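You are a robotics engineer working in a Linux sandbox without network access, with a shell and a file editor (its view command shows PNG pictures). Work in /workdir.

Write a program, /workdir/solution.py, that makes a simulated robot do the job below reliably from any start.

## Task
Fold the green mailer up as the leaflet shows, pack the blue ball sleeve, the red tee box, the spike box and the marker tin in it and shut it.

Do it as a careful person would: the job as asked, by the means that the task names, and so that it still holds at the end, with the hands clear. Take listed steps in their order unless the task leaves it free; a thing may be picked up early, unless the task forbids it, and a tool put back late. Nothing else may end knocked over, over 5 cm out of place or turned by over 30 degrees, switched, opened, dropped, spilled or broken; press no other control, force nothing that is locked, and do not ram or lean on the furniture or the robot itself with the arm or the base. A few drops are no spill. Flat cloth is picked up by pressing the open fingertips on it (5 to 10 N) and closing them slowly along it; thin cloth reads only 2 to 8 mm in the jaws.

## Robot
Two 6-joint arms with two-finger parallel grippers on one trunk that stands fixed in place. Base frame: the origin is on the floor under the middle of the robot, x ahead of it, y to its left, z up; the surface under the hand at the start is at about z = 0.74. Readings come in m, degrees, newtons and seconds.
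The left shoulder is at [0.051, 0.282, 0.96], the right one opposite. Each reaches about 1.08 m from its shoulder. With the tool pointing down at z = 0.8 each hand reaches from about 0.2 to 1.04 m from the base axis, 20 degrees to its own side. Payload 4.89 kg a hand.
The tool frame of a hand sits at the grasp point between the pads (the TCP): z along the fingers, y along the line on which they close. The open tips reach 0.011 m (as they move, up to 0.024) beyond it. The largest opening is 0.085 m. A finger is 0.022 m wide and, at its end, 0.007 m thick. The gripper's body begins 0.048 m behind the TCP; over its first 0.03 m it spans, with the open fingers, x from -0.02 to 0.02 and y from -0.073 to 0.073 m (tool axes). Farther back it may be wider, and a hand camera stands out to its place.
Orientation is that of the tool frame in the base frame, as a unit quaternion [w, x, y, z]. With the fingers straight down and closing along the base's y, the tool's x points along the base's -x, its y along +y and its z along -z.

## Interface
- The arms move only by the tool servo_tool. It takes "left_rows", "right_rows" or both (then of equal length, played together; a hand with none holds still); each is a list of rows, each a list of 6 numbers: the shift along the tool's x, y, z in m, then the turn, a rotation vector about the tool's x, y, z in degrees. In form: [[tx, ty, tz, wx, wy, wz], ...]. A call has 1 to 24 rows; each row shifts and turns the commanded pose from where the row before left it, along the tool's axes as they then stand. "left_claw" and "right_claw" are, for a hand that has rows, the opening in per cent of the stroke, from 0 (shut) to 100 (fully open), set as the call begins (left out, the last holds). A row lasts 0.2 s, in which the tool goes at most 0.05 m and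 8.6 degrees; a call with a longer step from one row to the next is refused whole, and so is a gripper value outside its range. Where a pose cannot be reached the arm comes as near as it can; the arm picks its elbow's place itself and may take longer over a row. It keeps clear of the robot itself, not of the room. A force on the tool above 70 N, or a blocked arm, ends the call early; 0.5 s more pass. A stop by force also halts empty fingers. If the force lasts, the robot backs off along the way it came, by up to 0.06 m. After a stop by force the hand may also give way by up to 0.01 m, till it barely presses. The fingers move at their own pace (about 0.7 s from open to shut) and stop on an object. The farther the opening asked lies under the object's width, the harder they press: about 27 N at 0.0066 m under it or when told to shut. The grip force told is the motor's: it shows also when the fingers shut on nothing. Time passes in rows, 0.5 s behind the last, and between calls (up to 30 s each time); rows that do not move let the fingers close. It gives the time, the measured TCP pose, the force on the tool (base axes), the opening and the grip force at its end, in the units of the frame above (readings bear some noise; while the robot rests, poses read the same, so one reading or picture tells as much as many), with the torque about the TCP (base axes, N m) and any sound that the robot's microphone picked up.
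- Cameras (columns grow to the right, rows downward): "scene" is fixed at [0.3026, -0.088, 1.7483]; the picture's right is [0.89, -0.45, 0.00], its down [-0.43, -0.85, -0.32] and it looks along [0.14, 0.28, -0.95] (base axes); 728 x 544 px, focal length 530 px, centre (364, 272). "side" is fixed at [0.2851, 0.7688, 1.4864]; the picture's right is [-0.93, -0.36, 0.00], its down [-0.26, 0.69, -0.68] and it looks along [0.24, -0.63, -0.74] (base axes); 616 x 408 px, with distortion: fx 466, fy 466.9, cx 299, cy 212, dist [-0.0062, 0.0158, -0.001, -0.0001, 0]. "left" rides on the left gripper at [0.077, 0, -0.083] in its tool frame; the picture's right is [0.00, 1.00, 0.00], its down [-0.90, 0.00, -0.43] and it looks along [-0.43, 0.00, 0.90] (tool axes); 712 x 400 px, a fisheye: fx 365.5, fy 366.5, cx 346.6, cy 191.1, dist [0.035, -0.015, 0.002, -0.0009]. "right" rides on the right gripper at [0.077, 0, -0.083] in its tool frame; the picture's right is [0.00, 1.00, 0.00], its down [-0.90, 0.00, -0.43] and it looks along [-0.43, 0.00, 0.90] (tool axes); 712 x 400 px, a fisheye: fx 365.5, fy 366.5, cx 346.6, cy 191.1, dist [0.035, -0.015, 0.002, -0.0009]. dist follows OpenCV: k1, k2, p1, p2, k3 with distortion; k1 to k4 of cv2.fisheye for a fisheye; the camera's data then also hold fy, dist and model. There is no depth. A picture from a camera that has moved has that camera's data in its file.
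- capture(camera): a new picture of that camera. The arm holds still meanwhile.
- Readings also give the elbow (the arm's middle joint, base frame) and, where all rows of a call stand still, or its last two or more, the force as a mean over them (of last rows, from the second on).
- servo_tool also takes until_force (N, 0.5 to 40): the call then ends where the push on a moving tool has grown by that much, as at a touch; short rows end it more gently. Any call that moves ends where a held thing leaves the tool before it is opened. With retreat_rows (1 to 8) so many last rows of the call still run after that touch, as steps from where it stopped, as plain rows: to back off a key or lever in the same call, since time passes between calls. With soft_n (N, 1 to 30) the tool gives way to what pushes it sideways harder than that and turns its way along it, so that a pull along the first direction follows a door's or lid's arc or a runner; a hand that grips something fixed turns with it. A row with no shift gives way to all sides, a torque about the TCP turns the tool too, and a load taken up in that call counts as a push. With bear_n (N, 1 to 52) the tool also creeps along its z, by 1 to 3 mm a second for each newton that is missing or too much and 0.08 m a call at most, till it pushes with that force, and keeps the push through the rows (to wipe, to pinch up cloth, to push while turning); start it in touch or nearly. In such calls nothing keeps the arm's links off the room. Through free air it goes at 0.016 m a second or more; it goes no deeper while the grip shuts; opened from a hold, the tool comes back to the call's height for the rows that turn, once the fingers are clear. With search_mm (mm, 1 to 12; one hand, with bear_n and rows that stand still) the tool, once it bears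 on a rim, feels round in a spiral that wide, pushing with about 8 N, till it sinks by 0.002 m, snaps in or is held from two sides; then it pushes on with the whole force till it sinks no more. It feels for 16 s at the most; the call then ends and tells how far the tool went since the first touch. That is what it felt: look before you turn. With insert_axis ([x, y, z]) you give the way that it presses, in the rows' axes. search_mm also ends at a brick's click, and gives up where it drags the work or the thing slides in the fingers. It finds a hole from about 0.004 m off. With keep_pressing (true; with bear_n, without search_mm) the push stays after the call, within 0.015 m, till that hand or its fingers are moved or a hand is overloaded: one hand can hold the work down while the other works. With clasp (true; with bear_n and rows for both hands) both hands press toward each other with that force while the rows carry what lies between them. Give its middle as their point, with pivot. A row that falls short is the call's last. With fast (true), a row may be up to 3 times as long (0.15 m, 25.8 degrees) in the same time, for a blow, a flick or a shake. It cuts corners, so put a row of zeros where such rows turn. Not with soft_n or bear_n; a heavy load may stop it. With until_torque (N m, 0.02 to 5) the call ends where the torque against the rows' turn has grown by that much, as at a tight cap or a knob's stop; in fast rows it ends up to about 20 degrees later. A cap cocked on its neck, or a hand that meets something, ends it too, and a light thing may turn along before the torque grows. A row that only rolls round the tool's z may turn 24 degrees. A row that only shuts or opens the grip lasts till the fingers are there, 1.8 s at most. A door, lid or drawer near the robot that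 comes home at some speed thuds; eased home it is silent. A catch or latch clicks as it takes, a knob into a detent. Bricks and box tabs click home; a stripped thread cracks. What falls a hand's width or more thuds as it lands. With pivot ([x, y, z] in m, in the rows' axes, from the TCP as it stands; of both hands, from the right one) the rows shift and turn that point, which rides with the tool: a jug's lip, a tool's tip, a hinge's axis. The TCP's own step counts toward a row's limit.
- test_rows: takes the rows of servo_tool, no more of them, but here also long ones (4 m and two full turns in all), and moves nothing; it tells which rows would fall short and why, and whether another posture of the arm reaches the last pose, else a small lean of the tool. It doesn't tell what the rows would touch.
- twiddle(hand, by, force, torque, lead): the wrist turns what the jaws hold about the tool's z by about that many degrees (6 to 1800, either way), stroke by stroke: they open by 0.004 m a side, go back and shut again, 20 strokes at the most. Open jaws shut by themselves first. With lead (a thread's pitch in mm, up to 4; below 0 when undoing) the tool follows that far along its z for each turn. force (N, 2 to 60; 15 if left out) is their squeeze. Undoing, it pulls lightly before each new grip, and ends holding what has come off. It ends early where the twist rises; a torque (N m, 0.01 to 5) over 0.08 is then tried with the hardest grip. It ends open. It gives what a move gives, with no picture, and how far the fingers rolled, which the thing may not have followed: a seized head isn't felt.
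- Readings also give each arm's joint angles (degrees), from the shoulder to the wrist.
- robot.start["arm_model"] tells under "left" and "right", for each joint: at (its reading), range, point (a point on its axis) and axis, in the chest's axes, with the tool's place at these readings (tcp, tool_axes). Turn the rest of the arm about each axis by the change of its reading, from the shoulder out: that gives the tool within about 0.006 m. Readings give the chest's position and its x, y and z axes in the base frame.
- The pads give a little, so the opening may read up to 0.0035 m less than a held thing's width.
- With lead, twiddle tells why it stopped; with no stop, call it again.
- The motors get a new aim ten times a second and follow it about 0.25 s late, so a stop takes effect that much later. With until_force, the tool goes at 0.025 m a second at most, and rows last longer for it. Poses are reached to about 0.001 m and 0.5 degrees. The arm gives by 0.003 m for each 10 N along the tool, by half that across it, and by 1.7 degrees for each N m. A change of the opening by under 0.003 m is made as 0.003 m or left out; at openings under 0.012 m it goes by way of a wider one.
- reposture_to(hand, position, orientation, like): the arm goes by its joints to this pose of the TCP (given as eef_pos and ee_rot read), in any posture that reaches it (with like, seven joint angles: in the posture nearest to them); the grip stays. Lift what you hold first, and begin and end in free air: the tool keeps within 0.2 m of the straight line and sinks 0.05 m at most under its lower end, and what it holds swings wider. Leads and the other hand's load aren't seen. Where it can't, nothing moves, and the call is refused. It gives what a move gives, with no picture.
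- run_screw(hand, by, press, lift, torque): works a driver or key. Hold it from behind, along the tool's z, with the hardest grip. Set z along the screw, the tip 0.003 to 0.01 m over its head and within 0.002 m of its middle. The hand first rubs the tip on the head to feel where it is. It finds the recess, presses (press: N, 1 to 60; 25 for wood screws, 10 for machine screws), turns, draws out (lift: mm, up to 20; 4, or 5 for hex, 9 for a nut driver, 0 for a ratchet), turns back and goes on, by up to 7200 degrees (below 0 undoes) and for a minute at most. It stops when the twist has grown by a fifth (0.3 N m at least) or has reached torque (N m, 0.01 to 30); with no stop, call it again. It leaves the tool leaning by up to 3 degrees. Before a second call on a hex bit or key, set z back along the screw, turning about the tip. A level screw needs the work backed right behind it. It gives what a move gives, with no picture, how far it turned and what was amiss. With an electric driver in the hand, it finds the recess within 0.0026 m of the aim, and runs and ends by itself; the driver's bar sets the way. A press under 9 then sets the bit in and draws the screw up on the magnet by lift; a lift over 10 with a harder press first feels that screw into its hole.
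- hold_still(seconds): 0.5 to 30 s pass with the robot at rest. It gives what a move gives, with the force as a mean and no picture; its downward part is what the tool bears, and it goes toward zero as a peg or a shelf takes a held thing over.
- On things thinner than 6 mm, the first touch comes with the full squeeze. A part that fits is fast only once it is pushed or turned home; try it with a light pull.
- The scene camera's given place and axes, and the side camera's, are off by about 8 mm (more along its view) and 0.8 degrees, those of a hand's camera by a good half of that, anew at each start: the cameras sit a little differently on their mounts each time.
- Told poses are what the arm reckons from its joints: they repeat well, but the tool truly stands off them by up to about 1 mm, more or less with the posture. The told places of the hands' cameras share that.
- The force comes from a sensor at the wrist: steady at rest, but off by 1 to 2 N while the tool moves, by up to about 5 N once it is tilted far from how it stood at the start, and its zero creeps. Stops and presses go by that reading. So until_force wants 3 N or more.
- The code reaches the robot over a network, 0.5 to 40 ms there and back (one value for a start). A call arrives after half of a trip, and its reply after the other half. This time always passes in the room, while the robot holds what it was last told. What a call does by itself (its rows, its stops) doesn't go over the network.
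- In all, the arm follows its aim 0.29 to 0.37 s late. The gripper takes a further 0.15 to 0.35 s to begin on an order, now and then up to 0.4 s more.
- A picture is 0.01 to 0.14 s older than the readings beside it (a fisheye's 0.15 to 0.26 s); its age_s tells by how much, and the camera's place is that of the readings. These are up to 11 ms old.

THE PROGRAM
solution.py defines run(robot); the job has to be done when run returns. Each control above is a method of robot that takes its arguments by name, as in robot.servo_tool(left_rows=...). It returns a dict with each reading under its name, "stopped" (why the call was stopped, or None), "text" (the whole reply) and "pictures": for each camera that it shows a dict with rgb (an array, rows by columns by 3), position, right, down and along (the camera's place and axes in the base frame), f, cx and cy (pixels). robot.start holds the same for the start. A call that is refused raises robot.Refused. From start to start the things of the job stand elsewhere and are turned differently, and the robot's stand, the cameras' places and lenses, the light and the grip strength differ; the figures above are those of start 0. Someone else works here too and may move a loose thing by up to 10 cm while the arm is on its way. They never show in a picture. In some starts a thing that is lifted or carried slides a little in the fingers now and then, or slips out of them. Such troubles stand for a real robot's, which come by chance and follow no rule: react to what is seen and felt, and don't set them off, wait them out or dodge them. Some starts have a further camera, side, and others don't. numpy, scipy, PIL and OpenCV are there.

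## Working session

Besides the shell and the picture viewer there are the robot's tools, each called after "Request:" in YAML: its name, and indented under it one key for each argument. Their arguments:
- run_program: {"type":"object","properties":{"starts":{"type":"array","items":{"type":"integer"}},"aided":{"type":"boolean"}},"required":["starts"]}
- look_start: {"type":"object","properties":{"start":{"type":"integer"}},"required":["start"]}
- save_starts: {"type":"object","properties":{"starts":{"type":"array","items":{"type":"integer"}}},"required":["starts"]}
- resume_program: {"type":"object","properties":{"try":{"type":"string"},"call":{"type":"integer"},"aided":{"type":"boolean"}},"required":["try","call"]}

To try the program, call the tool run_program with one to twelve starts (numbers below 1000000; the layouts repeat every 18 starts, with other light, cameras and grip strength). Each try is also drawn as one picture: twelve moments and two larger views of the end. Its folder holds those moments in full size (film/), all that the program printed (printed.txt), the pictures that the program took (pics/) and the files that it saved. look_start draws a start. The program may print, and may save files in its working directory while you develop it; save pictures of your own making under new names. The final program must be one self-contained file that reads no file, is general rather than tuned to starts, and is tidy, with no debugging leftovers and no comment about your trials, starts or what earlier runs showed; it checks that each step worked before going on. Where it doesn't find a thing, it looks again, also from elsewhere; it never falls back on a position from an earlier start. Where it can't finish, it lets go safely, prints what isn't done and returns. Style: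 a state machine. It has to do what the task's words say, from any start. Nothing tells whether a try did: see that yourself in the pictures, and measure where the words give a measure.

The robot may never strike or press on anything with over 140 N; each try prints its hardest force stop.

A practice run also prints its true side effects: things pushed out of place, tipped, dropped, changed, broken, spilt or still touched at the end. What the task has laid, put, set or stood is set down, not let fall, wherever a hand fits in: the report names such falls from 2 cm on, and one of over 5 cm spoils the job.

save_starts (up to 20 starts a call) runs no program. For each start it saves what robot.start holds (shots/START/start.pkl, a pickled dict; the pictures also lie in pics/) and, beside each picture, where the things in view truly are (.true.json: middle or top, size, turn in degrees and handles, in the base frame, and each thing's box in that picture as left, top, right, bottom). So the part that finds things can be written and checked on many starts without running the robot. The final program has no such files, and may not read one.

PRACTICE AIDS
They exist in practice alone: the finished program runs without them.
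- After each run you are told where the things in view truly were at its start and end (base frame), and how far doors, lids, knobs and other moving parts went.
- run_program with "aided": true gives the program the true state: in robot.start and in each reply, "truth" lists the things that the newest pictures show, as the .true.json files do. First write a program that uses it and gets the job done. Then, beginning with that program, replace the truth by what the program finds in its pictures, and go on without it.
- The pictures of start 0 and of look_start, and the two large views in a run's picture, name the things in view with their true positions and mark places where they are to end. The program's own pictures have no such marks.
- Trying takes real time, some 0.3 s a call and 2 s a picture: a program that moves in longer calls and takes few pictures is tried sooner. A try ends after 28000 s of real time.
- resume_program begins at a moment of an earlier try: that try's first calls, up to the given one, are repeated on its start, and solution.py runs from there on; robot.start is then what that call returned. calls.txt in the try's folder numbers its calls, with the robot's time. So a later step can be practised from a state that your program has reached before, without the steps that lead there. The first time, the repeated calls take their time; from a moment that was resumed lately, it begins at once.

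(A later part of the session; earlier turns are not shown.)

```bash
cd /workdir; cat src/p0* src/p1* src/p2*
```

```text
"""Fold the green mailer, pack the four prizes in it and shut it.

Lengths are in mm and angles in degrees. The mailer's frame lies on the table under the middle
of its floor: u to the right, v toward the lid, z up. A hand's poses are written for the right
hand in that frame and mirrored for the left, so u always grows toward the hand's own side.
"""
import re
from contextlib import suppress
from dataclasses import dataclass, field, replace

import cv2
import numpy as np
from scipy.ndimage import distance_transform_edt, map_coordinates
from scipy.optimize import minimize
from scipy.spatial.transform import Rotation

LEFT, RIGHT = -1, 1
HAND = {LEFT: "left", RIGHT: "right"}
TABLE_Z = 740.0


class Failed(Exception):
    """A step did not work."""


class OutOfReach(Failed):
    """The arm came only as near to a pose as it could."""


# ------------------------------------------------------------------ rigid motions

def turn(axis, angle):
    axis = np.asarray(axis, float)
    return cv2.Rodrigues(axis / np.linalg.norm(axis) * np.radians(angle))[0]


def pose(rotation=np.eye(3), position=(0, 0, 0)):
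    matrix = np.eye(4)
    matrix[:3, :3], matrix[:3, 3] = rotation, position
    return matrix


def inverse(a):
    return pose(a[:3, :3].T, -a[:3, :3].T @ a[:3, 3])


def apply(a, points):
    return np.asarray(points, float) @ a[:3, :3].T + a[:3, 3]


def shifted(a, du=0.0, dv=0.0, dz=0.0):
    return pose(position=(du, dv, dz)) @ a


def hinged(axis, angle, point):
    rotation = turn(axis, angle)
    return pose(rotation, point - rotation @ point)


def on_table(x, y, yaw):
    return pose(turn((0, 0, 1), yaw), (x, y, TABLE_Z))


def turn_between(a, b):
    return Rotation.from_matrix(a[:3, :3].T @ b[:3, :3]).as_rotvec()


def blend(a, b, share):
    rotation = a[:3, :3] @ cv2.Rodrigues(turn_between(a, b) * share)[0]
    return pose(rotation, a[:3, 3] + share * (b[:3, 3] - a[:3, 3]))


def heading(angle):
    return np.array([np.cos(np.radians(angle)), np.sin(np.radians(angle))])


def wrapped(angle, period=360.0):
    return (angle + period / 2) % period - period / 2


def sweep(function, keys, steps):
    """The function's values at so many steps between each two keys, the first key left out."""
    keys = np.array(keys, float).reshape(len(keys), -1)
    return [function(*(a + (b - a) * k / steps))
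            for a, b in zip(keys, keys[1:]) for k in range(1, steps + 1)]


def lookup(table, key):
    table = np.array(table, float)
    return [np.interp(key, table[:, 0], column) for column in table.T[1:]]


# ------------------------------------------------------------------ the mailer

CARD = 3.0
HALF_WIDTH, HALF_DEPTH = 100.5, 56.5
FRONT, BACK, LID, TUCK = 65.0, 66.5, 110.0, 60.0
OUTER, RIM, INNER = 67.5, 7.0, 65.5


def rectangle(u0, u1, v0, v1):
    return [(u0, v0), (u1, v0), (u1, v1), (u0, v1)]


def make_panels():
    """name: (parent, a point of its crease, the way outward from it, outline on the flat blank)."""
    ear = [(97.5, 59.5), (149, 59.5), (149, 104), (124, 118.5), (97.5, 120.5)]
    wing = [(90, 125), (104, 129), (118, 138), (132, 152), (146, 173), (146, 205), (90, 226)]
    tuck = [(84.5, 233), (84.5, 275), (79, 287), (67, 292)]
    panels = {
        "floor": (None, None, None, rectangle(-100.5, 100.5, -56.5, 56.5)),
        "front": ("floor", (0, -56.5), (0, -1), rectangle(-97.5, 97.5, -122, -56.5)),
        "back": ("floor", (0, 56.5), (0, 1), rectangle(-97.5, 97.5, 56.5, 123)),
        "lid": ("back", (0, 123), (0, 1), rectangle(-90, 90, 123, 233)),
        "tuck": ("lid", (0, 233), (0, 1), tuck + [(-u, v) for u, v in tuck[::-1]]),
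    }
    for side, hand in HAND.items():
        for name, parent, crease, outline in (
                ("back ear", "back", 97.5, ear),
                ("front ear", "front", 97.5, [(u, -v) for u, v in ear[::-1]]),
                ("wing", "lid", 90, wing),
                ("outer", "floor", 100.5, rectangle(100.5, 168, -57.5, 57.5)),
                ("rim", f"{hand} outer", 168, rectangle(168, 175, -56, 56)),
                ("inner", f"{hand} rim", 175, [(175, -54), (238.5, -50.5), (238.5, 50.5), (175, 54)])):
            panels[f"{hand} {name}"] = (parent, (side * crease, 0), (side, 0),
                                        [(side * u, v) for u, v in outline][::side])
    return panels


PANELS = make_panels()


def panel_frames(folds):
    """Where each panel's middle plane lies in the mailer's frame.

    The fold "tilt" raises the floor about the back crease and leaves the back wall where it is.
    """
    frames = {}
    for name, (parent, crease, outward, _) in PANELS.items():
        if parent is None:
            frames[name] = pose(position=(0, 0, CARD / 2)) @ hinged(
                (-1, 0, 0), folds.get("tilt", 0), np.array([0, HALF_DEPTH, 0]))
        else:
            angle = folds.get(name, 0) + (folds.get("tilt", 0) if name == "back" else 0)
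            frames[name] = frames[parent] @ hinged((outward[1], -outward[0], 0), angle, np.array([*crease, 0]))
    return frames


def outline_samples(outline, spacing=5.0):
    """Points along an outline, with the directions along it and out of it."""
    points, tangents = [], []
    for a, b in zip(outline, outline[1:] + outline[:1]):
        a, b = np.array([*a, 0.0]), np.array([*b, 0.0])
        length = np.linalg.norm(b - a)
        count = max(1, round(length / spacing))
        points += [a + (b - a) * (k + 0.5) / count for k in range(count)]
        tangents += [(b - a) / length] * count
    return np.array(points), np.array(tangents), np.cross(tangents, (0, 0, 1))


EDGES = {name: outline_samples(panel[3]) for name, panel in PANELS.items()}


@dataclass
class Mailer:
    x: float
    y: float
    yaw: float
    folds: dict = field(default_factory=dict)

    @property
    def frame(self):
        return on_table(self.x, self.y, self.yaw)

    def frames(self):
        frame = self.frame
        return {name: frame @ panel for name, panel in panel_frames(self.folds).items()}

    def changed(self, names, steps):
        """A copy with these of x, y, yaw and the folds changed by the steps."""
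        other = Mailer(self.x, self.y, self.yaw, dict(self.folds))
        for name, step in zip(names, steps):
            if name in ("x", "y", "yaw"):
                setattr(other, name, getattr(other, name) + step)
            else:
                other.folds[name] = other.folds.get(name, 0) + step
        return other


def along_chain(lengths, angles, distance=None, off=0.0):
    """(outward, up) from the first crease to a point of a chain of panels, and its slope there.

    The point lies `off` outside the middle plane and `distance` along the chain (default: its end).
    """
    point, slope = np.array([0, CARD / 2]), 0.0
    distance = sum(lengths) if distance is None else distance
    for index, (length, angle) in enumerate(zip(lengths, angles)):
        slope += angle
        if distance <= length or index == len(lengths) - 1:
            return point + distance * heading(slope) + off * heading(slope - 90), slope
        point, distance = point + length * heading(slope), distance - length


# ------------------------------------------------------------------ the arms' shape

UPPER_ARM, FOREARM, WRIST_OFFSET, WRIST_DROP, WRIST_TO_TCP = 425.0, 392.2, 134.0, 100.0, 242.1
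TIP_X, TIP_Y = 11.0, 7.0


def arm_shape(side, tools):
    """For tool poses in the base frame: spheres (centres, radii) that cover the arm, and its spare reach."""
    x, z, tcp = tools[..., :3, 0], tools[..., :3, 2], tools[..., :3, 3]
    shoulder = np.array([60.0, -420.0 * side, 960.0])
    wrist = tcp - WRIST_TO_TCP * z
    radius = np.linalg.norm((wrist - shoulder)[..., :2], axis=-1)
    pan = np.arctan2(wrist[..., 1] - shoulder[1], wrist[..., 0] - shoulder[0])
    pan = pan - side * np.arcsin(np.minimum(1, WRIST_OFFSET / radius))
    ahead = np.stack([np.cos(pan), np.sin(pan), 0 * pan], -1)
    across = np.cross((0, 0, 1), ahead)
    link = np.cross(z, across)
    link /= np.linalg.norm(link, axis=-1, keepdims=True)
    knuckle, inward = wrist - WRIST_DROP * link, side * across
    out, up = ((knuckle - shoulder) * ahead).sum(-1), knuckle[..., 2] - shoulder[2]
    span = np.hypot(out, up)
    bend = np.arccos(np.clip((span ** 2 - UPPER_ARM ** 2 - FOREARM ** 2) / (2 * UPPER_ARM * FOREARM), -1, 1))
    lift = np.arctan2(out, up) - np.arctan2(FOREARM * np.sin(bend), UPPER_ARM + FOREARM * np.cos(bend))
    elbow = shoulder + UPPER_ARM * (np.sin(lift)[..., None] * ahead + np.cos(lift)[..., None] * (0, 0, 1))
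    links = [(tcp - 105 * z, wrist - 25 * z, 5, 43), (wrist, knuckle - 15 * link, 3, 44),
             (knuckle, knuckle - 150 * inward, 4, 48), (knuckle - 127 * inward, elbow, 8, 48),
             (elbow - 20 * inward, elbow + 160 * inward, 4, 65), (elbow + 138 * inward, shoulder + 138 * inward, 8, 60),
             (tcp - 90 * z + 77 * x, tcp - 90 * z + 77 * x, 1, 30)]
    centres = [a + (b - a) * share for a, b, count, _ in links for share in np.linspace(0, 1, count)]
    radii = [size for _, _, count, size in links for _ in range(count)]
    roll = np.degrees(np.arctan2((tools[..., :3, 1] * link).sum(-1), -(x * link).sum(-1)))
    spare = np.minimum(np.minimum(radius - 255, 812 - span), 3 * (172 - abs(roll)))
    return np.stack(centres, -2), np.array(radii, float), spare


# Spheres (x, y, z, radius) in the tool's frame that cover a gripper at any opening.
GRIPPER = np.array([(0, y, z, 26) for y in (-50, -25, 0, 25, 50) for z in (-70, -40)]
                   + [(0, y, 0, 18) for y in (-36, -12, 12, 36)], float)
# Fewer spheres that also cover the shut fingertips, the camera and the wrist.
HAND_SPHERES = np.array([(0, 0, 14, 13), (0, 30, -30, 24), (0, -30, -30, 24), (0, 45, -60, 28), (0, -45, -60, 28),
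                         (77, 0, -90, 30), (0, 0, -110, 45), (0, 0, -170, 45), (0, 0, -240, 55)], float)


def tip_reach(opening):
    """How far the fingertips stand beyond the TCP."""
    return np.sqrt(57.15 ** 2 - (opening / 2 - 5.4) ** 2) - 32.9


def attitude(camera=0.0, lean=0.0, toward=0.0):
    """Fingers down with the camera on the side `camera`; then the wrist leans toward `toward`."""
    return turn((*heading(toward + 90), 0), lean) @ turn((0, 0, 1), camera) @ np.diag([1.0, -1, -1])


def tip_at(point, rotation, opening=0.0, at=(0, 0)):
    """The tool pose that puts the place `at` (tool x, y) of the fingertips' plane on the point."""
    return pose(rotation, np.array(point, float) - rotation @ (*at, tip_reach(opening)))


def tip_support(rotation, normal, opening=0.0):
    """How far the middle of the fingertips stands off a plane that their corner touches."""
    return abs(rotation[:, 0] @ normal) * TIP_X + abs(rotation[:, 1] @ normal) * (opening / 2 + TIP_Y)
```

```bash
cd /workdir; cat src/p5* src/p6*
```

```text
# ------------------------------------------------------------------ moving the hands

FULL_OPENING = 85.0


def mirrored(side, tool):
    return tool if side == RIGHT else np.diag([-1.0, 1, 1, 1]) @ tool @ np.diag([1.0, -1, 1, 1])


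def in_steps(starts, paths, step):
    """Both hands' paths cut into rows of at most `step` mm and 8 degrees: a list of {side: pose}."""
    rows, last = [], {side: starts[side] for side in paths}
    for index in range(max(map(len, paths.values()))):
        goal = {side: path[min(index, len(path) - 1)] for side, path in paths.items()}
        count = int(max(max(np.linalg.norm(goal[side][:3, 3] - last[side][:3, 3]) / step,
                            np.degrees(np.linalg.norm(turn_between(last[side], goal[side]))) / 8)
                        for side in paths) - 1e-6) + 1
        rows += [{side: blend(last[side], goal[side], k / count) for side in paths} for k in range(1, count + 1)]
        last = goal
    return rows


class Hands:
    """Moves the hands along paths that are given in a frame on the table, each for its own side."""

    def __init__(self, robot):
        self.robot, self.reading = robot, robot.start
        self.frame = np.eye(4)
        self.aims = self.tools()
        self.holds, self.clicks = {LEFT: None, RIGHT: None}, 0

    def tools(self):
        return {side: pose(Rotation.from_quat(np.roll(self.reading[f"{hand}_ee_rot"], -1)).as_matrix(),
                           1000 * np.array(self.reading[f"{hand}_eef_pos"])) for side, hand in HAND.items()}

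    def opening(self, side):
        return 1000 * self.reading[f"{HAND[side]}_gripper_width"]

    def force(self, side):
        return self.reading[f"{HAND[side]}_contact_force"] @ self.frame[:3, :3] * (side, 1, 1)

    def aim(self, side):
        return mirrored(side, inverse(self.frame) @ self.aims[side])

    def tip(self, side):
        tool = mirrored(side, inverse(self.frame) @ self.tools()[side])
        return apply(tool, (0, 0, tip_reach(self.opening(side))))

    def require(self, condition, trouble):
        if not condition:
            raise Failed(trouble)

    def wait(self, seconds):
        self.reading = self.robot.hold_still(seconds=float(max(seconds, 0.5)))

    def play(self, rows, openings, options):
        """One call of the robot; gives the row in which it stopped short, if it did."""
        arguments = {f"{HAND[side]}_claw": 100 * opening / FULL_OPENING for side, opening in openings.items()}
        for side in rows[0]:
            poses = [self.aims[side]] + [row[side] for row in rows]
            arguments[f"{HAND[side]}_rows"] = [
                [*map(float, (inverse(a) @ b)[:3, 3] / 1000), *map(float, np.degrees(turn_between(a, b)))]
                for a, b in zip(poses, poses[1:])]
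        self.reading = self.robot.servo_tool(**arguments, **options)
        self.clicks += self.reading["text"].partition("heard:")[2].count("click")
        if "out of reach" in self.reading["text"]:
            self.aims = {**self.aims, **{side: self.tools()[side] for side in rows[0]}}
            raise OutOfReach("a pose is out of reach")
        if not self.reading["stopped"]:
            self.aims = {**self.aims, **rows[-1]}
            return None
        self.aims = self.tools()
        row = re.search(r"row (\d+)", self.reading["stopped"])
        return int(row.group(1)) if row else 1

    def follow(self, paths, openings, step=49, rest=0, **options):
        """Follow paths in the base frame; tells whether a touch ended them."""
        rows = in_steps(self.aims, paths, step)
        rows += rows[-1:] * rest
        for _ in range(20):
            idle = {side: [aim] for side, aim in self.aims.items() if side not in paths and self.holds[side]}
            stop = self.play(rows[:24], openings, options)
            if stop is None:
                rows, openings = rows[24:], {}
                if not rows:
                    return False
                continue
            reason = self.reading["stopped"]
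            if "as much as was asked" in reason:
                return True
            # Card that springs off an open finger counts as a held thing leaving the tool.
            self.require("held thing" in reason, reason)
            for side in paths:
                if self.holds[side] == "grip":
                    self.holds[side] = None
                    raise Failed("the grip slipped")
            if idle:
                self.follow(idle, {})
            rows = in_steps(self.aims, {side: [row[side] for row in rows[stop - 1:]] for side in paths}, step)
        raise Failed("a move keeps stopping")

    def move(self, paths, openings=None, **options):
        return self.follow({side: [self.frame @ mirrored(side, tool) for tool in path] for side, path in paths.items()},
                           openings or {}, **options)

    def go(self, side, path, opening=None, **options):
        return self.move({side: path}, None if opening is None else {side: opening}, **options)

    def settle(self, side, tool, heights):
        """Come down on the pose by these heights, and take out what the free arm stands off its aim."""
        for height in heights:
            self.aims[side] = blend(self.aims[side], self.tools()[side], 0.55)
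            self.go(side, [shifted(tool, dz=height)])

    def raised(self, side, height):
        """The hand's pose, moved straight up till its fingertips are at least that high."""
        return shifted(self.aim(side), dz=max(0, height - self.tip(side)[2]))

    def grip(self, side, tool, width, opening=0.0):
        """Go to the pose while the fingers close on something that should be `width` thick."""
        self.go(side, [tool], opening, rest=4)
        self.require(abs(self.opening(side) - width) < 1.4 + 0.08 * width,
                     f"the fingers closed to {self.opening(side):.1f} mm in place of {width:.0f}")
        self.holds[side] = "grip"

    def release(self, side, opening):
        self.holds[side] = None
        self.go(side, [self.aim(side)], opening, rest=3)

    def press(self, side, point, rotation, opening, force):
        """Come down on the point till the fingertips press with that force."""
        touch = shifted(tip_at(point, rotation, opening), dz=tip_support(rotation, (0, 0, 1), opening))
        self.go(side, [shifted(touch, dz=25), shifted(touch, dz=4)], opening)
        idle, depth = self.force(side)[2], force / 3
        for _ in range(4):
            self.go(side, [shifted(touch, dz=-depth)], step=4, rest=1)
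            missing = force - (self.force(side)[2] - idle)
            if missing < 2.5:
                break
            depth += min(missing / 2.8, 4)
        self.require(-20 < missing < 5, "the fingers met no firm surface where they expected one")


# ------------------------------------------------------------------ poses on the mailer

DOWN = attitude(0)
SKIM = 1.0  # the height of a fingertip that clears the table and still meets the edge of flat card
TRAVEL = 118  # the height of the fingertips at which a carried prize clears the walls
WATCH = tip_at((205, -15, 180), attitude(0, 26, 0), FULL_OPENING)

# Where a hand holds the mailer down: (u, v), attitude, opening, force.
SPOTS = {"back wall": ((20, 94), attitude(0, 22, 40), 0, 22),
         "floor": ((30, 31), attitude(0, 32, 20), 0, 21),
         "flap": ((195, 0), attitude(0, 10, 0), FULL_OPENING, 23),
         "inside": ((40, -1), attitude(-45, 12, -45), 0, 20)}

# The hand's lean, the way it leans and its camera's side, by the angle of the flap that it pushes.
EAR_HAND = {"back": [(-38, 40, 15, 0), (-15, 40, 0, 0), (10, 36, -10, -15), (35, 30, -30, -35),
                     (60, 24, -50, -60), (90, 20, -60, -80), (160, 20, -65, -90)],
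            "front": [(-38, 10, 0, -45), (90, 12, 0, -60), (160, 20, 25, -90)]}
WING_HAND = [(-12, 35, 55, 0), (20, 32, 40, -5), (45, 28, 25, -15), (70, 25, 5, -30),
             (95, 25, -15, -40), (120, 30, -30, -45), (140, 40, -35, -45), (165, 50, -40, -45)]

# prize: (how deep it is gripped, the camera's side, where it is set down: u, v, z).
# The sleeve is set down in the middle, where the gripper clears the walls, and pushed back from there.
PLACES = {SLEEVE.name: (18, 0, (0, -3, CARD)), SPIKES.name: (19, -90, (-14, -19, CARD)),
          TIN.name: (15, -90, (26, -21, CARD)), TEES.name: (15, 0, (-34, -20, CARD + SPIKES.height))}


def grip_width(prize):
    return prize.length if PLACES[prize.name][1] else prize.width


def past_lid(tool):
    """The pose moved out to where a carried prize clears the open lid's wing."""
    return shifted(tool, max(0, 240 - tool[0, 3]))


def edge_pose(hinge, azimuth, point, lean=0.0):
    """Shut fingers outside a flap, with their inner bottom edge at (outward, up) from its hinge."""
    place = hinge + point[0] * heading(azimuth)
    return tip_at((*place, point[1]), attitude(azimuth, lean, azimuth), at=(-TIP_X, 0))


def flap_pose(folds, name, point, gap, lean, toward, camera):
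    """Shut fingers whose tip stands `gap` off a flap's outer face, at that point of the flat blank."""
    frame, rotation = panel_frames(folds)[name], attitude(camera, lean, toward)
    return tip_at(apply(frame, (*point, -CARD / 2 - gap - tip_support(rotation, frame[:3, 2]))), rotation)


def in_notch(corner, gap, height):
    """Shut fingers in the notch between a flat side wall and the ear behind (1) or before (-1) it."""
    return tip_at((149 + TIP_X + gap, corner * (57.5 + TIP_Y + gap), height), DOWN)


def rolled(angle):
    """A turn of the tool about its closing line that leans the wrist toward the camera's side."""
    return pose(turn((0, 1, 0), -angle))


def end_grip(u, azimuth, lengths, angles, depth=6.0):
    """Fingers astride the last panel of a chain that starts at the back crease."""
    (out, up), slope = along_chain(lengths, angles, sum(lengths) - depth)
    return pose(attitude(0, 90 - slope, azimuth), (u, HALF_DEPTH + out * np.sign(azimuth), up))


def tuck_grip(u, back, lid, tuck, depth=5.0):
    return end_grip(u, 90, (BACK, LID, TUCK), (back, lid, tuck), depth)


def on_inner_wall(outer, rim, inner, along, gap=0.0):
    """(u, z) of a point that stands `gap` off the inner side wall's outer face."""
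    point, _ = along_chain((OUTER, RIM, INNER), (outer, rim, inner), OUTER + RIM + along, CARD / 2 + gap)
    return point + (HALF_WIDTH, 0)


def astride(inner_tip, lean, opening):
    """Open fingers across a side wall, with the inner one's pad at (u, z)."""
    u, z = inner_tip + opening / 2 * heading(-lean)
    return tip_at((u, 0, z), attitude(-90, lean, 0), opening)


# ------------------------------------------------------------------ the folding and packing

class Folder(Hands):
    """The steps of the job. Creases spring back, so each flap is bent well past its place and kept there."""

    far_hand = LEFT

    def fold(self, name):
        return self.mailer.folds.get(name, 0.0)

    def look(self, expected=None):
        raise NotImplementedError

    def leave(self, paths):
        """Leave by these paths for the places beside the mailer from which the hands' cameras see it."""
        self.holds.update(dict.fromkeys(paths))
        self.move(paths)
        with suppress(OutOfReach):
            self.move({side: [WATCH] for side in paths}, dict.fromkeys(paths, FULL_OPENING))

    def carry(self, goal):
        """Move both hands, and the mailer that they hold, to the goal's place."""
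        shifts = [blend(self.frame, goal.frame, k / 4) @ inverse(self.frame) for k in range(1, 5)]
        self.mailer, self.frame = goal, goal.frame
        self.follow({side: [shift @ aim for shift in shifts] for side, aim in self.aims.items()}, {}, step=15)

    def hover(self, spot, height):
        place, rotation, opening, _ = SPOTS[spot]
        return tip_at((*place, height), rotation, opening)

    def lift_off(self, side):
        """Stop holding the mailer down; the fingers may move only once they are off the card."""
        if self.holds[side] in SPOTS:
            self.holds[side] = None
            self.go(side, [self.raised(side, 30) @ pose(position=(0, 0, -15))])

    def hold(self, side, spot, by=()):
        """Hold the mailer down at that spot, unless the hand does so already."""
        if self.holds[side] != spot:
            place, rotation, opening, force = SPOTS[spot]
            self.lift_off(side)
            self.go(side, [self.raised(side, 60), *by, self.hover(spot, 100)], opening)
            self.press(side, (*place, CARD), rotation, opening, force)
            self.holds[side] = spot
            crease = self.fold("tilt") + self.fold("back")
            self.mailer.folds.update({"tilt": 0, "back": 0, "tilt" if spot == "back wall" else "back": crease})

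    def nick(self, side, hinge, azimuth, length):
        """Lift a flap that lies flat by its cut edge, till its crease takes a set.

        The open fingers press against the edge and raise it a little. One keeps it there while the
        other steps down and takes over, so that the edge cannot slip off under the tips.
        """
        opening = 58
        spacing, little = opening / 2 + TIP_Y, np.degrees(12 / length)

        def at(out, up, yaw=0, roll=0):
            rotation = turn((0, 0, 1), yaw) @ turn((*heading(azimuth), 0), roll) @ attitude(azimuth, -2, azimuth)
            place = hinge + (out + spacing * abs(heading(yaw)[1])) * heading(azimuth)
            return tip_at((*place, up + spacing * heading(roll)[1]), rotation, opening, at=(-TIP_X, 0))

        def pushing():
            return (self.force(side) - idle)[:2] @ heading(azimuth)

        def lifted(angle, yaw=2.2, roll=-5.5):
            radius = length - 2.4 - 1.2 * min(angle / little, 1)
            return at(*((reach + 2.4 - length, SKIM) + radius * heading(angle)), yaw, roll)

        self.go(side, [at(length + 10, 30), at(length + 10, 7)], opening)
        self.settle(side, at(length + 7, SKIM), (4, 2, 1, 0))
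        idle, reach = self.force(side), length - 0.5
        self.go(side, [at(reach, SKIM)], step=3)
        for _ in range(5):
            if pushing() > 7:
                break
            reach -= min(2.5, (9 - pushing()) / 3.5)
            self.go(side, [at(reach, SKIM)])
        self.require(pushing() > 5, "the fingers find no edge")
        self.go(side, sweep(lifted, [(0, 0, 0), (little, 0, 0)], 3))
        self.go(side, sweep(lifted, [(little, 0, 0), (little, -2.2, 0), (little, -2.2, -5.5)], 3))
        self.go(side, sweep(lifted, [(little, -2.2, -5.5), (little, 0, -5.5), (little, 2.2, -5.5)], 3)
                + sweep(lifted, [little, 25], 6))
        self.require(pushing() > 2, "the edge slips off the fingers")
        out, up = (length + 17) * heading(53)
        self.go(side, sweep(lifted, [25, 58], 10) + [at(out, up), at(length + 14, up)])

    def scoop(self, side, u, azimuth, length, keys, roll=0.0):
        """Raise the edge of panels that hang on the back crease with the far one of the open fingers."""
< truncated lines 311-394 >
...ire(self.fold("front") > 75, "the front wall springs back")

    def raise_back(self):
        """Swing the back wall over by the tuck flap, and press it down with the other hand."""
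        def tuck(back, lid, flap, depth=5):
            return tuck_grip(10, back, lid, flap, depth) @ rolled(roll)

        def on_wall(angle, gap):
            (out, up), _ = along_chain([BACK], [angle], 52, CARD / 2 + gap)
            return tip_at((55, HALF_DEPTH + out, up), attitude(0, 15, 0), at=(-TIP_X, TIP_Y))

        side, roll = self.far_hand, 20 if self.far_hand == RIGHT else 0
        self.hold(-side, "flap")
        if self.holds[side]:
            self.leave({side: [self.raised(side, 100)]})
        start = np.clip(self.fold("back") - 7, 10, 70)
        self.scoop(side, 10, 90, BACK + LID + TUCK, [(start, 10, 14), ((start + 84) / 2, 10, 17), (84, 4, 29)], roll)
        self.grip(side, tuck(88, 1, 1), CARD)
        self.go(side, sweep(tuck, [(88, 1, 1), (105, 6, -16), (138, 6, -39)], 4))
        above = shifted(on_wall(135, 0), dz=70)
        self.lift_off(-side)
        self.go(-side, [self.hover("flap", 120), above, on_wall(135, 8)], 0)
        self.move({-side: sweep(on_wall, [(135, 8), (156, 0)], 5), side: sweep(tuck, [(138, 6, -39), (149, -26, -33)], 5)})
        self.wait(9)
        self.move({-side: sweep(on_wall, [(156, 0), (135, 8)], 3) + [above],
                   side: sweep(tuck, [(149, -26, -33), (135, 3, -33)], 3)})
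        self.hold(-side, "flap", [self.hover("flap", 120)])
        self.go(side, sweep(tuck, [(135, 3, -33), (92, 8, 12), (92, 0, -2)], 4))
        self.release(side, 50)
        self.leave({side: [tuck(92, 0, -2, -40), shifted(tuck(92, 0, -2, -40), 180)]})
        self.look({"back": 88, "lid": 0, "tuck": 0, "left back ear": -12, "right back ear": -12})
        self.require(self.fold("back") > 72, "the back wall springs back")

    def turn_flap(self, side, name, at, start, entry, leave):
        """Sweep a flap round its crease from outside, keep it overbent, and let it come back."""
        before = shifted(at(start, 10), *entry)
        self.go(side, [shifted(before, 20, 0, 60), before, at(start, 10)], 0)
        self.go(side, sweep(at, [(start, 0), (159, 0)], 16))
        self.wait(8)
        path = sweep(at, [(159, 0), (88, 6)], 5)
        self.go(side, path + [shifted(path[-1], *leave)])
        self.leave({side: [self.raised(side, 120)]})
        self.look({name: 91})

    def fold_ear(self, side, wall):
        def at(angle, gap):
            return flap_pose({wall: self.fold(wall), f"right {wall} ear": angle}, f"right {wall} ear",
                             (137.5, 84.5 if wall == "back" else -84.5), gap, *lookup(EAR_HAND[wall], angle))

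        name = f"{HAND[side]} {wall} ear"
        if self.holds[side]:
            self.leave({side: [self.raised(side, 100)]})
        self.hold(-side, "flap")
        self.turn_flap(side, name, at, -34 if wall == "back" else -44, (30, 0, 25), (35, 0, 0))

    def square_walls(self):
        """Push the front and back walls upright again after the ears have eased them outward."""
        def at(*points):
            return [tip_at(point, DOWN) for point in points]

        def behind(u, angle):
            out, up = 212 * heading(angle)
            return tip_at((u, HALF_DEPTH + TIP_Y + out, up), attitude(0, 20, 0))

        start = self.fold("back") + 0.7 * self.fold("lid") - 12
        self.hold(LEFT, "flap")
        self.go(RIGHT, at((20, -102, 110), (20, -102, 52)), 0)
        self.go(RIGHT, at((20, -62.5, 52)), step=8, rest=1)
        self.go(RIGHT, at((20, -95, 52), (20, -100, 110)) + [behind(205, 115), behind(205, start), behind(60, start)])
        self.go(RIGHT, sweep(behind, [(60, start), (60, 98)], 10), rest=2)
        self.go(RIGHT, [behind(60, 85), behind(60, 70), behind(205, 70)])
        self.leave({RIGHT: [self.aim(RIGHT)], LEFT: [self.hover("flap", 100)]})
        self.look({"front": 90, "back": 88, "tuck": 5})
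        self.require(min(self.fold("front"), self.fold("back")) > 78, "a wall leans outward")

    def grip_wall(self):
        """Hold the box by its latched right wall."""
        if self.holds[RIGHT] != "grip":
            wall = tip_at((97.3, 0, 35), attitude(-90), 9)
            self.go(RIGHT, [shifted(wall, dz=70), wall], 32)
            self.grip(RIGHT, wall, 9.6)

    def hold_for_wall(self, side):
        if side == LEFT:
            self.grip_wall()
        else:
            above = self.hover("inside", 110)
            self.hold(LEFT, "inside", [shifted(above, 160, -45), shifted(above, 0, -35)])

    def lift_wall(self, side):
        hinge = (HALF_WIDTH + OUTER + RIM, 0)
        self.hold_for_wall(side)
        self.go(side, [edge_pose(hinge, 0, (INNER + 10, 110))])
        self.look()
        self.nick(side, hinge, 0, INNER)
        self.go(side, [edge_pose(hinge, 0, (INNER + 14, 110))], 0)
        self.look({f"{HAND[side]} inner": 18})

    def crease_wall(self, side):
        """Bend the three creases of a side wall one by one."""
        def pushing(outer, rim, inner, along, gap, drop, lean):
            u, z = on_inner_wall(outer, rim, inner, along, gap)
            return edge_pose((0, -8), 0, (u, max(z - drop, 2.5)), lean)

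        hand = HAND[side]
        self.hold_for_wall(side)
        self.go(side, [edge_pose((0, -8), 0, (254, 110)), edge_pose((0, -8), 0, (254, 30))], 0)
        self.go(side, [edge_pose((0, -8), 0, (250, 8))]
                + sweep(pushing, [(outer, 8, inner, INNER, -1, drop, 0) for outer, inner, drop in
                                  ((0, 12, 16), (0, 27, 20), (5, 44, 20), (15, 54, 20), (28, 54, 20))], 3))
        keys = [(28, 8, 54, 45.5, -1, 0, 0), (60, 8, 56, 45.5, 0, 0, 0), (92, 8, 56, 45.5, 0, 0, 0)]
        self.go(side, sweep(pushing, keys, 4), rest=10)
        self.go(side, sweep(pushing, [keys[-1], (60, 8, 36, 45.5, 0, 0, 0), (40, 8, 25, 45.5, 10, 0, 0)], 3))

        keys = [(46, 0, 30, 11, 0, 0, 25), (90, 4, 38, 11, 0, 0, 5), (91, 30, 45, 11, 0, 0, -8),
                (91, 60, 45, 11, 0, 0, -15), (91, 80, 45, 11, 0, 0, -18)]
        self.go(side, [pushing(46, 0, 30, 11, 22, 0, 25), pushing(*keys[0])] + sweep(pushing, keys, 3))
        for _ in range(4):
            height = self.tip(side)[2]
            if height > 69.9:
                self.go(side, [shifted(self.aim(side), dz=-min(3, 1.3 * (height - 69.3)))])
        self.wait(2)
        self.go(side, sweep(pushing, [(91, 90, 45, 11, 0, 0, -18), (88, 55, 35, 11, 2, 0, -5),
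                                      (60, 45, 30, 11, 8, 0, 0), (45, 40, 30, 11, 25, 0, 0)], 2))
        self.go(side, [shifted(self.raised(side, 130), 20)])
        self.look({f"{hand} outer": 48, f"{hand} rim": 47, f"{hand} inner": 35})

    def latch_wall(self, side):
        """Squeeze a creased side wall together over the ears, and press it till its tabs drop into the floor."""
        def folding(outer, rim, inner, lean, gap):
            return astride(on_inner_wall(outer, rim, inner, 40, gap), lean, opening)

        def closing(rim, inner, along, height):
            tip = on_inner_wall(90, rim, inner, along)
            out, up = (102.3, height) - tip
            return tip, max(0, np.degrees(np.arctan2(-up, out))), np.hypot(out, up)

        hand, self.clicks = HAND[side], 0
        self.hold_for_wall(side)
        _, lean, opening = closing(53, 41, 40, 29)
        self.go(side, [self.raised(side, 130), folding(50, 48, 33, 50, 50), folding(50, 48, 33, 50, 12)], opening)
        self.go(side, sweep(folding, [(50, 48, 33, 50, 12), (50, 48, 33, 50, 0), (70, 50, 35, 46, 0),
                                      (90, 53, 41, lean, 0)], 3))
        for key in ((68, 47, 40, 29), (75, 55, 42, 28), (80, 64, 46, 25), (82, 73, 50, 22), (82, 82, 52, 20)):
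            tip, lean, opening = closing(*key)
            self.go(side, [astride(tip, lean, opening)], opening)
        for inner, opening in ((85.2, 17), (89.2, 13), (92.2, 10), (94, 7)):
            self.go(side, [astride((inner, 19), 0, opening)], opening, rest=1)
        squeezed = self.opening(side)
        self.go(side, [shifted(self.aim(side), dz=-8)], step=2, rest=1)
        self.release(side, squeezed + 7)
        self.go(side, [self.raised(side, 90)])
        self.require(squeezed < 11.5, f"the {hand} wall does not close")
        self.press(side, (97, 0, 70), attitude(-90), 0, 17)
        self.require(self.clicks, f"the tabs of the {hand} wall do not click home")
        self.mailer.folds.update({f"{hand} outer": 90, f"{hand} rim": 83, f"{hand} inner": 97,
                                  f"{hand} back ear": 90, f"{hand} front ear": 90, "front": 89, "back": 89})
        self.leave({each: [self.raised(each, 115)] for each in {side, LEFT}})
        self.look()

    def open_lid(self):
        """Bend the lid back out of the way, which also creases the tuck flap."""
        def tuck(lid, flap, depth=5):
            return tuck_grip(30, 89, lid, flap, depth)

        self.grip_wall()
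        seen = tuck_grip(30, self.fold("back"), self.fold("lid"), self.fold("tuck"))
        clear = seen @ pose(position=(0, 0, -65))
        self.go(LEFT, [shifted(clear, 170), clear, seen], 60)
        self.grip(LEFT, seen, CARD)
        self.go(LEFT, sweep(tuck, [(self.fold("lid"), self.fold("tuck")), (-51, 95)], 8))
        self.wait(6)
        self.go(LEFT, sweep(tuck, [(-51, 95), (-24, 52)], 4))
        self.release(LEFT, 40)
        self.release(RIGHT, 30)
        self.move({LEFT: [tuck(-24, 52, -50)], RIGHT: [shifted(self.aim(RIGHT), 0, -20, 0)]})
        self.leave({LEFT: [shifted(self.aim(LEFT), 170)], RIGHT: [self.raised(RIGHT, 110)]})
        self.look({"lid": -25, "tuck": 52})

    def pick(self, prize):
        raise NotImplementedError

    def shows(self, prize):
        raise NotImplementedError

    def put(self, prize):
        """Set the gripped prize down in the box."""
        depth, camera, (u, v, floor) = PLACES[prize.name]
        width, foot = grip_width(prize), prize.height - depth

        def at(u, v, z):
            return tip_at((u, v, z), attitude(camera), width)

        self.go(RIGHT, [past_lid(self.aim(RIGHT)), past_lid(at(u, -60, TRAVEL)), at(u, -30, TRAVEL),
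                        at(u, min(v, -4), foot + 78)], step=40)
        touched = self.go(RIGHT, [at(u, v, foot + 62), at(u, v, foot + floor - 6)], step=10, until_force=4)
        self.require(touched and self.tip(RIGHT)[2] < foot + floor + 16, f"the {prize.name} does not go down")
        self.release(RIGHT, width + 6)
        self.go(RIGHT, [self.raised(RIGHT, 70), at(u, -22, TRAVEL)])

    def come_down(self, tool):
        """Lower the shut fingers beside a prize in the box."""
        self.go(RIGHT, [shifted(tool, dz=TRAVEL - tool[2, 3]), shifted(tool, dz=95 - tool[2, 3])], 0)
        self.require(not self.go(RIGHT, [tool], step=10, until_force=6), "there is no room for the fingers")

    def push_sleeve(self):
        """Spread the fingers between the front wall and the sleeve, so that the box cannot slide along."""
        def at(opening, height=34):
            return tip_at((0, min(-49 + TIP_Y + opening / 2, -22), height), DOWN, opening)

        self.come_down(tip_at((0, -41, 34), DOWN))
        for opening in (16, 27, 38, 46):
            self.go(RIGHT, [at(opening)], opening, rest=1)
        self.release(RIGHT, 36)
        self.go(RIGHT, [at(46, TRAVEL)])
        self.look()

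    def push_spikes(self):
        def at(u, height=14):
            return tip_at((u, -19, height), attitude(-90, 3, -90))

        self.come_down(at(28))
        self.go(RIGHT, [at(-4)], step=8, rest=1)
        self.go(RIGHT, [at(12), at(12, TRAVEL)])
        self.look()

    def pack(self, prize):
        self.pick(prize)
        self.put(prize)
        self.look()
        self.require(self.shows(prize), f"the {prize.name} is not in the box")

    def fold_wing(self, side):
        def at(angle, gap):
            return flap_pose({"back": 89, "lid": -24, "right wing": angle}, "right wing", (132, 191), gap,
                             *lookup(WING_HAND, angle))

        name = f"{HAND[side]} wing"
        self.leave({RIGHT: [self.raised(RIGHT, 110)]})
        grip = tuck_grip(10, 89, -24, 52, 10) @ rolled(25)
        clear = grip @ pose(position=(0, 0, -70))
        self.go(-side, [shifted(clear, 150), clear, grip], 60)
        self.grip(-side, grip, CARD)
        self.turn_flap(side, name, at, -8, (45, 0, 15), (55, 0, 10))
        self.release(-side, 40)
        self.leave({-side: [clear, shifted(clear, 150)]})
        self.look({"lid": -24, "tuck": 52})

    def shut_lid(self):
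        """Bring the lid down with the tuck flap squeezed inward between the fingers, and ease it in."""
        opening = 38

        def from_behind(lid, tuck, gap):
            (out, up), slope = along_chain((BACK, LID, TUCK), (89, lid, tuck), BACK + LID + 36, CARD / 2 + gap)
            corner = TIP_Y * np.clip((190 - slope) / 20, 0, 1)
            return tip_at((0, HALF_DEPTH + out, up), DOWN, opening, at=(0, opening / 2 + corner))

        def over_crease(lid, tuck, lean):
            """The pose astride the crease, and how far from it the rear finger rests on the lid."""
            crease, slope = along_chain((BACK, LID), (90, lid))
            span = opening * heading(lean) + CARD / 2 * (heading(slope + tuck - 90) - heading(slope - 90))
            on_tuck, on_lid = np.linalg.solve(-np.array([heading(slope + tuck), heading(slope)]).T, span)
            out, up = (crease + on_tuck * heading(slope + tuck) + CARD / 2 * heading(slope + tuck - 90)
                       + opening / 2 * heading(lean))
            return tip_at((0, HALF_DEPTH + out, up), attitude(0, lean, -90), opening), on_lid

        first = from_behind(-24, 52, 18)
        self.go(LEFT, [shifted(first, 190, -40, 40), shifted(first, dz=50), first], opening - 2)
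        self.go(LEFT, sweep(from_behind, [(-24, 52, 18), (-24, 52, 0), (0, 95, 0)], 4))
        keys = [(15, 112, 0), (30, 120, 0), (45, 124, 8), (57, 124, 17), (67, 123, 24)]
        self.go(LEFT, [over_crease(*keys[0])[0]], step=10)
        for pair in zip(keys, keys[1:]):
            self.go(LEFT, sweep(lambda *key: over_crease(*key)[0], pair, 3))
        along = BACK + LID - over_crease(*keys[-1])[1]
        for lid, lean, wider in ((73, 22, 41), (79, 16, 48), (85, 10, 62), (92, 8, 66)):
            (out, up), _ = along_chain((BACK, LID), (90, lid), along, CARD / 2)
            self.go(LEFT, [tip_at((0, HALF_DEPTH + out, up), attitude(0, lean, -90), wider, at=(0, -wider / 2))],
                    wider, step=3)
        self.wait(5)
        self.leave({LEFT: [self.raised(LEFT, 160)]})
        self.look({"lid": 88, "tuck": 92})

    def seat_lid(self):
        self.go(LEFT, [tip_at((0, -40, 110), DOWN), tip_at((0, -40, 80), DOWN)], 0)
        self.go(LEFT, [tip_at((0, -40, 64), DOWN)], step=3, rest=2)
        self.wait(5)
        self.leave({LEFT: [self.raised(LEFT, 130)]})
        self.look({"lid": 90, "tuck": 90})
```

```bash
cd /workdir; awk '/def scoop/,/def raise_back/' src/p6*
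```

```text
    def scoop(self, side, u, azimuth, length, keys, roll=0.0):
        """Raise the edge of panels that hang on the back crease with the far one of the open fingers."""
        opening, way = 64, np.sign(azimuth)

        def under(angle, lean, depth):
            (out, up), _ = along_chain([length], [angle], off=CARD / 2)
            return tip_at((u, HALF_DEPTH + way * out, up), attitude(0, lean, azimuth), opening,
                          at=(0, -way * opening / 2)) @ pose(position=(0, 0, depth)) @ rolled(roll)

        beside = shifted(under(*keys[0]), dv=10 * way)
        self.go(side, [shifted(beside, dz=80), beside, under(*keys[0])], opening)
        self.go(side, sweep(under, keys, 5))

    def cage(self, corner, goal):
        """Slide the flat blank between two fingers that stand in opposite notches of its outline."""
        def fingers(*stations):
            return {side: [in_notch(side * corner, gap, z) for gap, z in stations] for side in HAND}

        self.move(fingers((7, 80)), dict.fromkeys(HAND, 0))
        self.look()
        self.move(fingers((7, 80), (7, 7)))
        for side, (notch,) in fingers((7, SKIM)).items():
            self.settle(side, notch, (3, 1.5, 0.3))
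        self.move(fingers((1.2, SKIM + 0.3)))
        self.carry(goal)
        self.move(fingers((7, SKIM + 1), (7, 80)))
        self.look()

    def slide(self, side, goal):
        """Slide the mailer by its front wall."""
        wall = end_grip(25, -90, (2 * HALF_DEPTH, FRONT), (0, 90), 7)
        self.leave({each: [self.raised(each, 100)] for each in HAND})
        self.go(side, [shifted(wall, 120, -20, 80), shifted(wall, dz=80), wall], 50)
        self.grip(side, wall, CARD)
        self.carry(goal)
        self.release(side, 40)
        self.leave({side: [shifted(wall, dz=80), shifted(wall, 120, -20, 80)]})
        self.look()

    def crease_back(self):
        """Bend the back crease from the front, where little force is needed, and stand the front wall up."""
        def grip(tilt, front):
            return end_grip(25, -90, (2 * HALF_DEPTH, FRONT), (tilt, front), 7)

        hinge, length = (15, HALF_DEPTH), 2 * HALF_DEPTH + FRONT
        self.move({RIGHT: [self.hover("back wall", 100)], LEFT: [edge_pose(hinge, -90, (length + 10, 70))]},
                  dict.fromkeys(HAND, 0))
        self.hold(RIGHT, "back wall")
        self.look()
        if self.fold("tilt") < 9:
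            self.nick(LEFT, hinge, -90, length)
        self.scoop(LEFT, 25, -90, length, [(8, 10, 12), (25, 20, 20), (66, 20, 27)])
        self.grip(LEFT, grip(70, 0), CARD)
        self.wait(2)
        self.go(LEFT, sweep(grip, [(70, 0), (34, 56)], 6))
        self.holds[RIGHT] = None
        self.go(RIGHT, [shifted(self.aim(RIGHT), 30, 10, 40), shifted(self.aim(RIGHT), 110, -20, 130)])
        self.go(LEFT, sweep(grip, [(34, 56), (0, 90)], 5))
        self.hold(RIGHT, "floor")
        self.release(LEFT, 64)
        self.leave({LEFT: [shifted(self.aim(LEFT), dv=-22), shifted(self.aim(LEFT), 0, -22, 70)]})
        self.look({"tilt": 0, "back": 26, "front": 42})

    def raise_front(self):
        def by_edge(angle, drop):
            return edge_pose(hinge, -90, along_chain([FRONT], [angle], off=CARD / 2)[0] - (0, drop))

        def by_face(angle, along, lean):
            return edge_pose(hinge, -90, along_chain([FRONT], [angle], along, CARD / 2)[0], lean)

        hinge = (30, -HALF_DEPTH)
        self.hold(RIGHT, "floor")
        self.go(LEFT, [edge_pose(hinge, -90, (74, 100)), edge_pose(hinge, -90, (70, 14))]
                + sweep(by_edge, [(25, 16), (90, 14)], 5) + sweep(by_face, [(90, 51, 0), (156, 53, 0)], 7), 0)
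        since = self.reading["t"]
        self.lift_off(RIGHT)
        self.go(RIGHT, [self.hover("floor", 90)])
        self.go(RIGHT, [self.hover("flap", 100)], FULL_OPENING)
        self.look({"front": 152, "left front ear": -50, "right front ear": -50})
        self.hold(RIGHT, "flap")
        self.wait(9 - (self.reading["t"] - since))
        path = sweep(by_face, [(156, 53, 0), (80, 56, 5)], 6)
        self.go(LEFT, path)
        self.leave({LEFT: [shifted(path[-1], 0, -10, 80)]})
        self.look({"front": 90, "left front ear": -28, "right front ear": -28})
        self.require(self.fold("front") > 75, "the front wall springs back")

    def raise_back(self):
```

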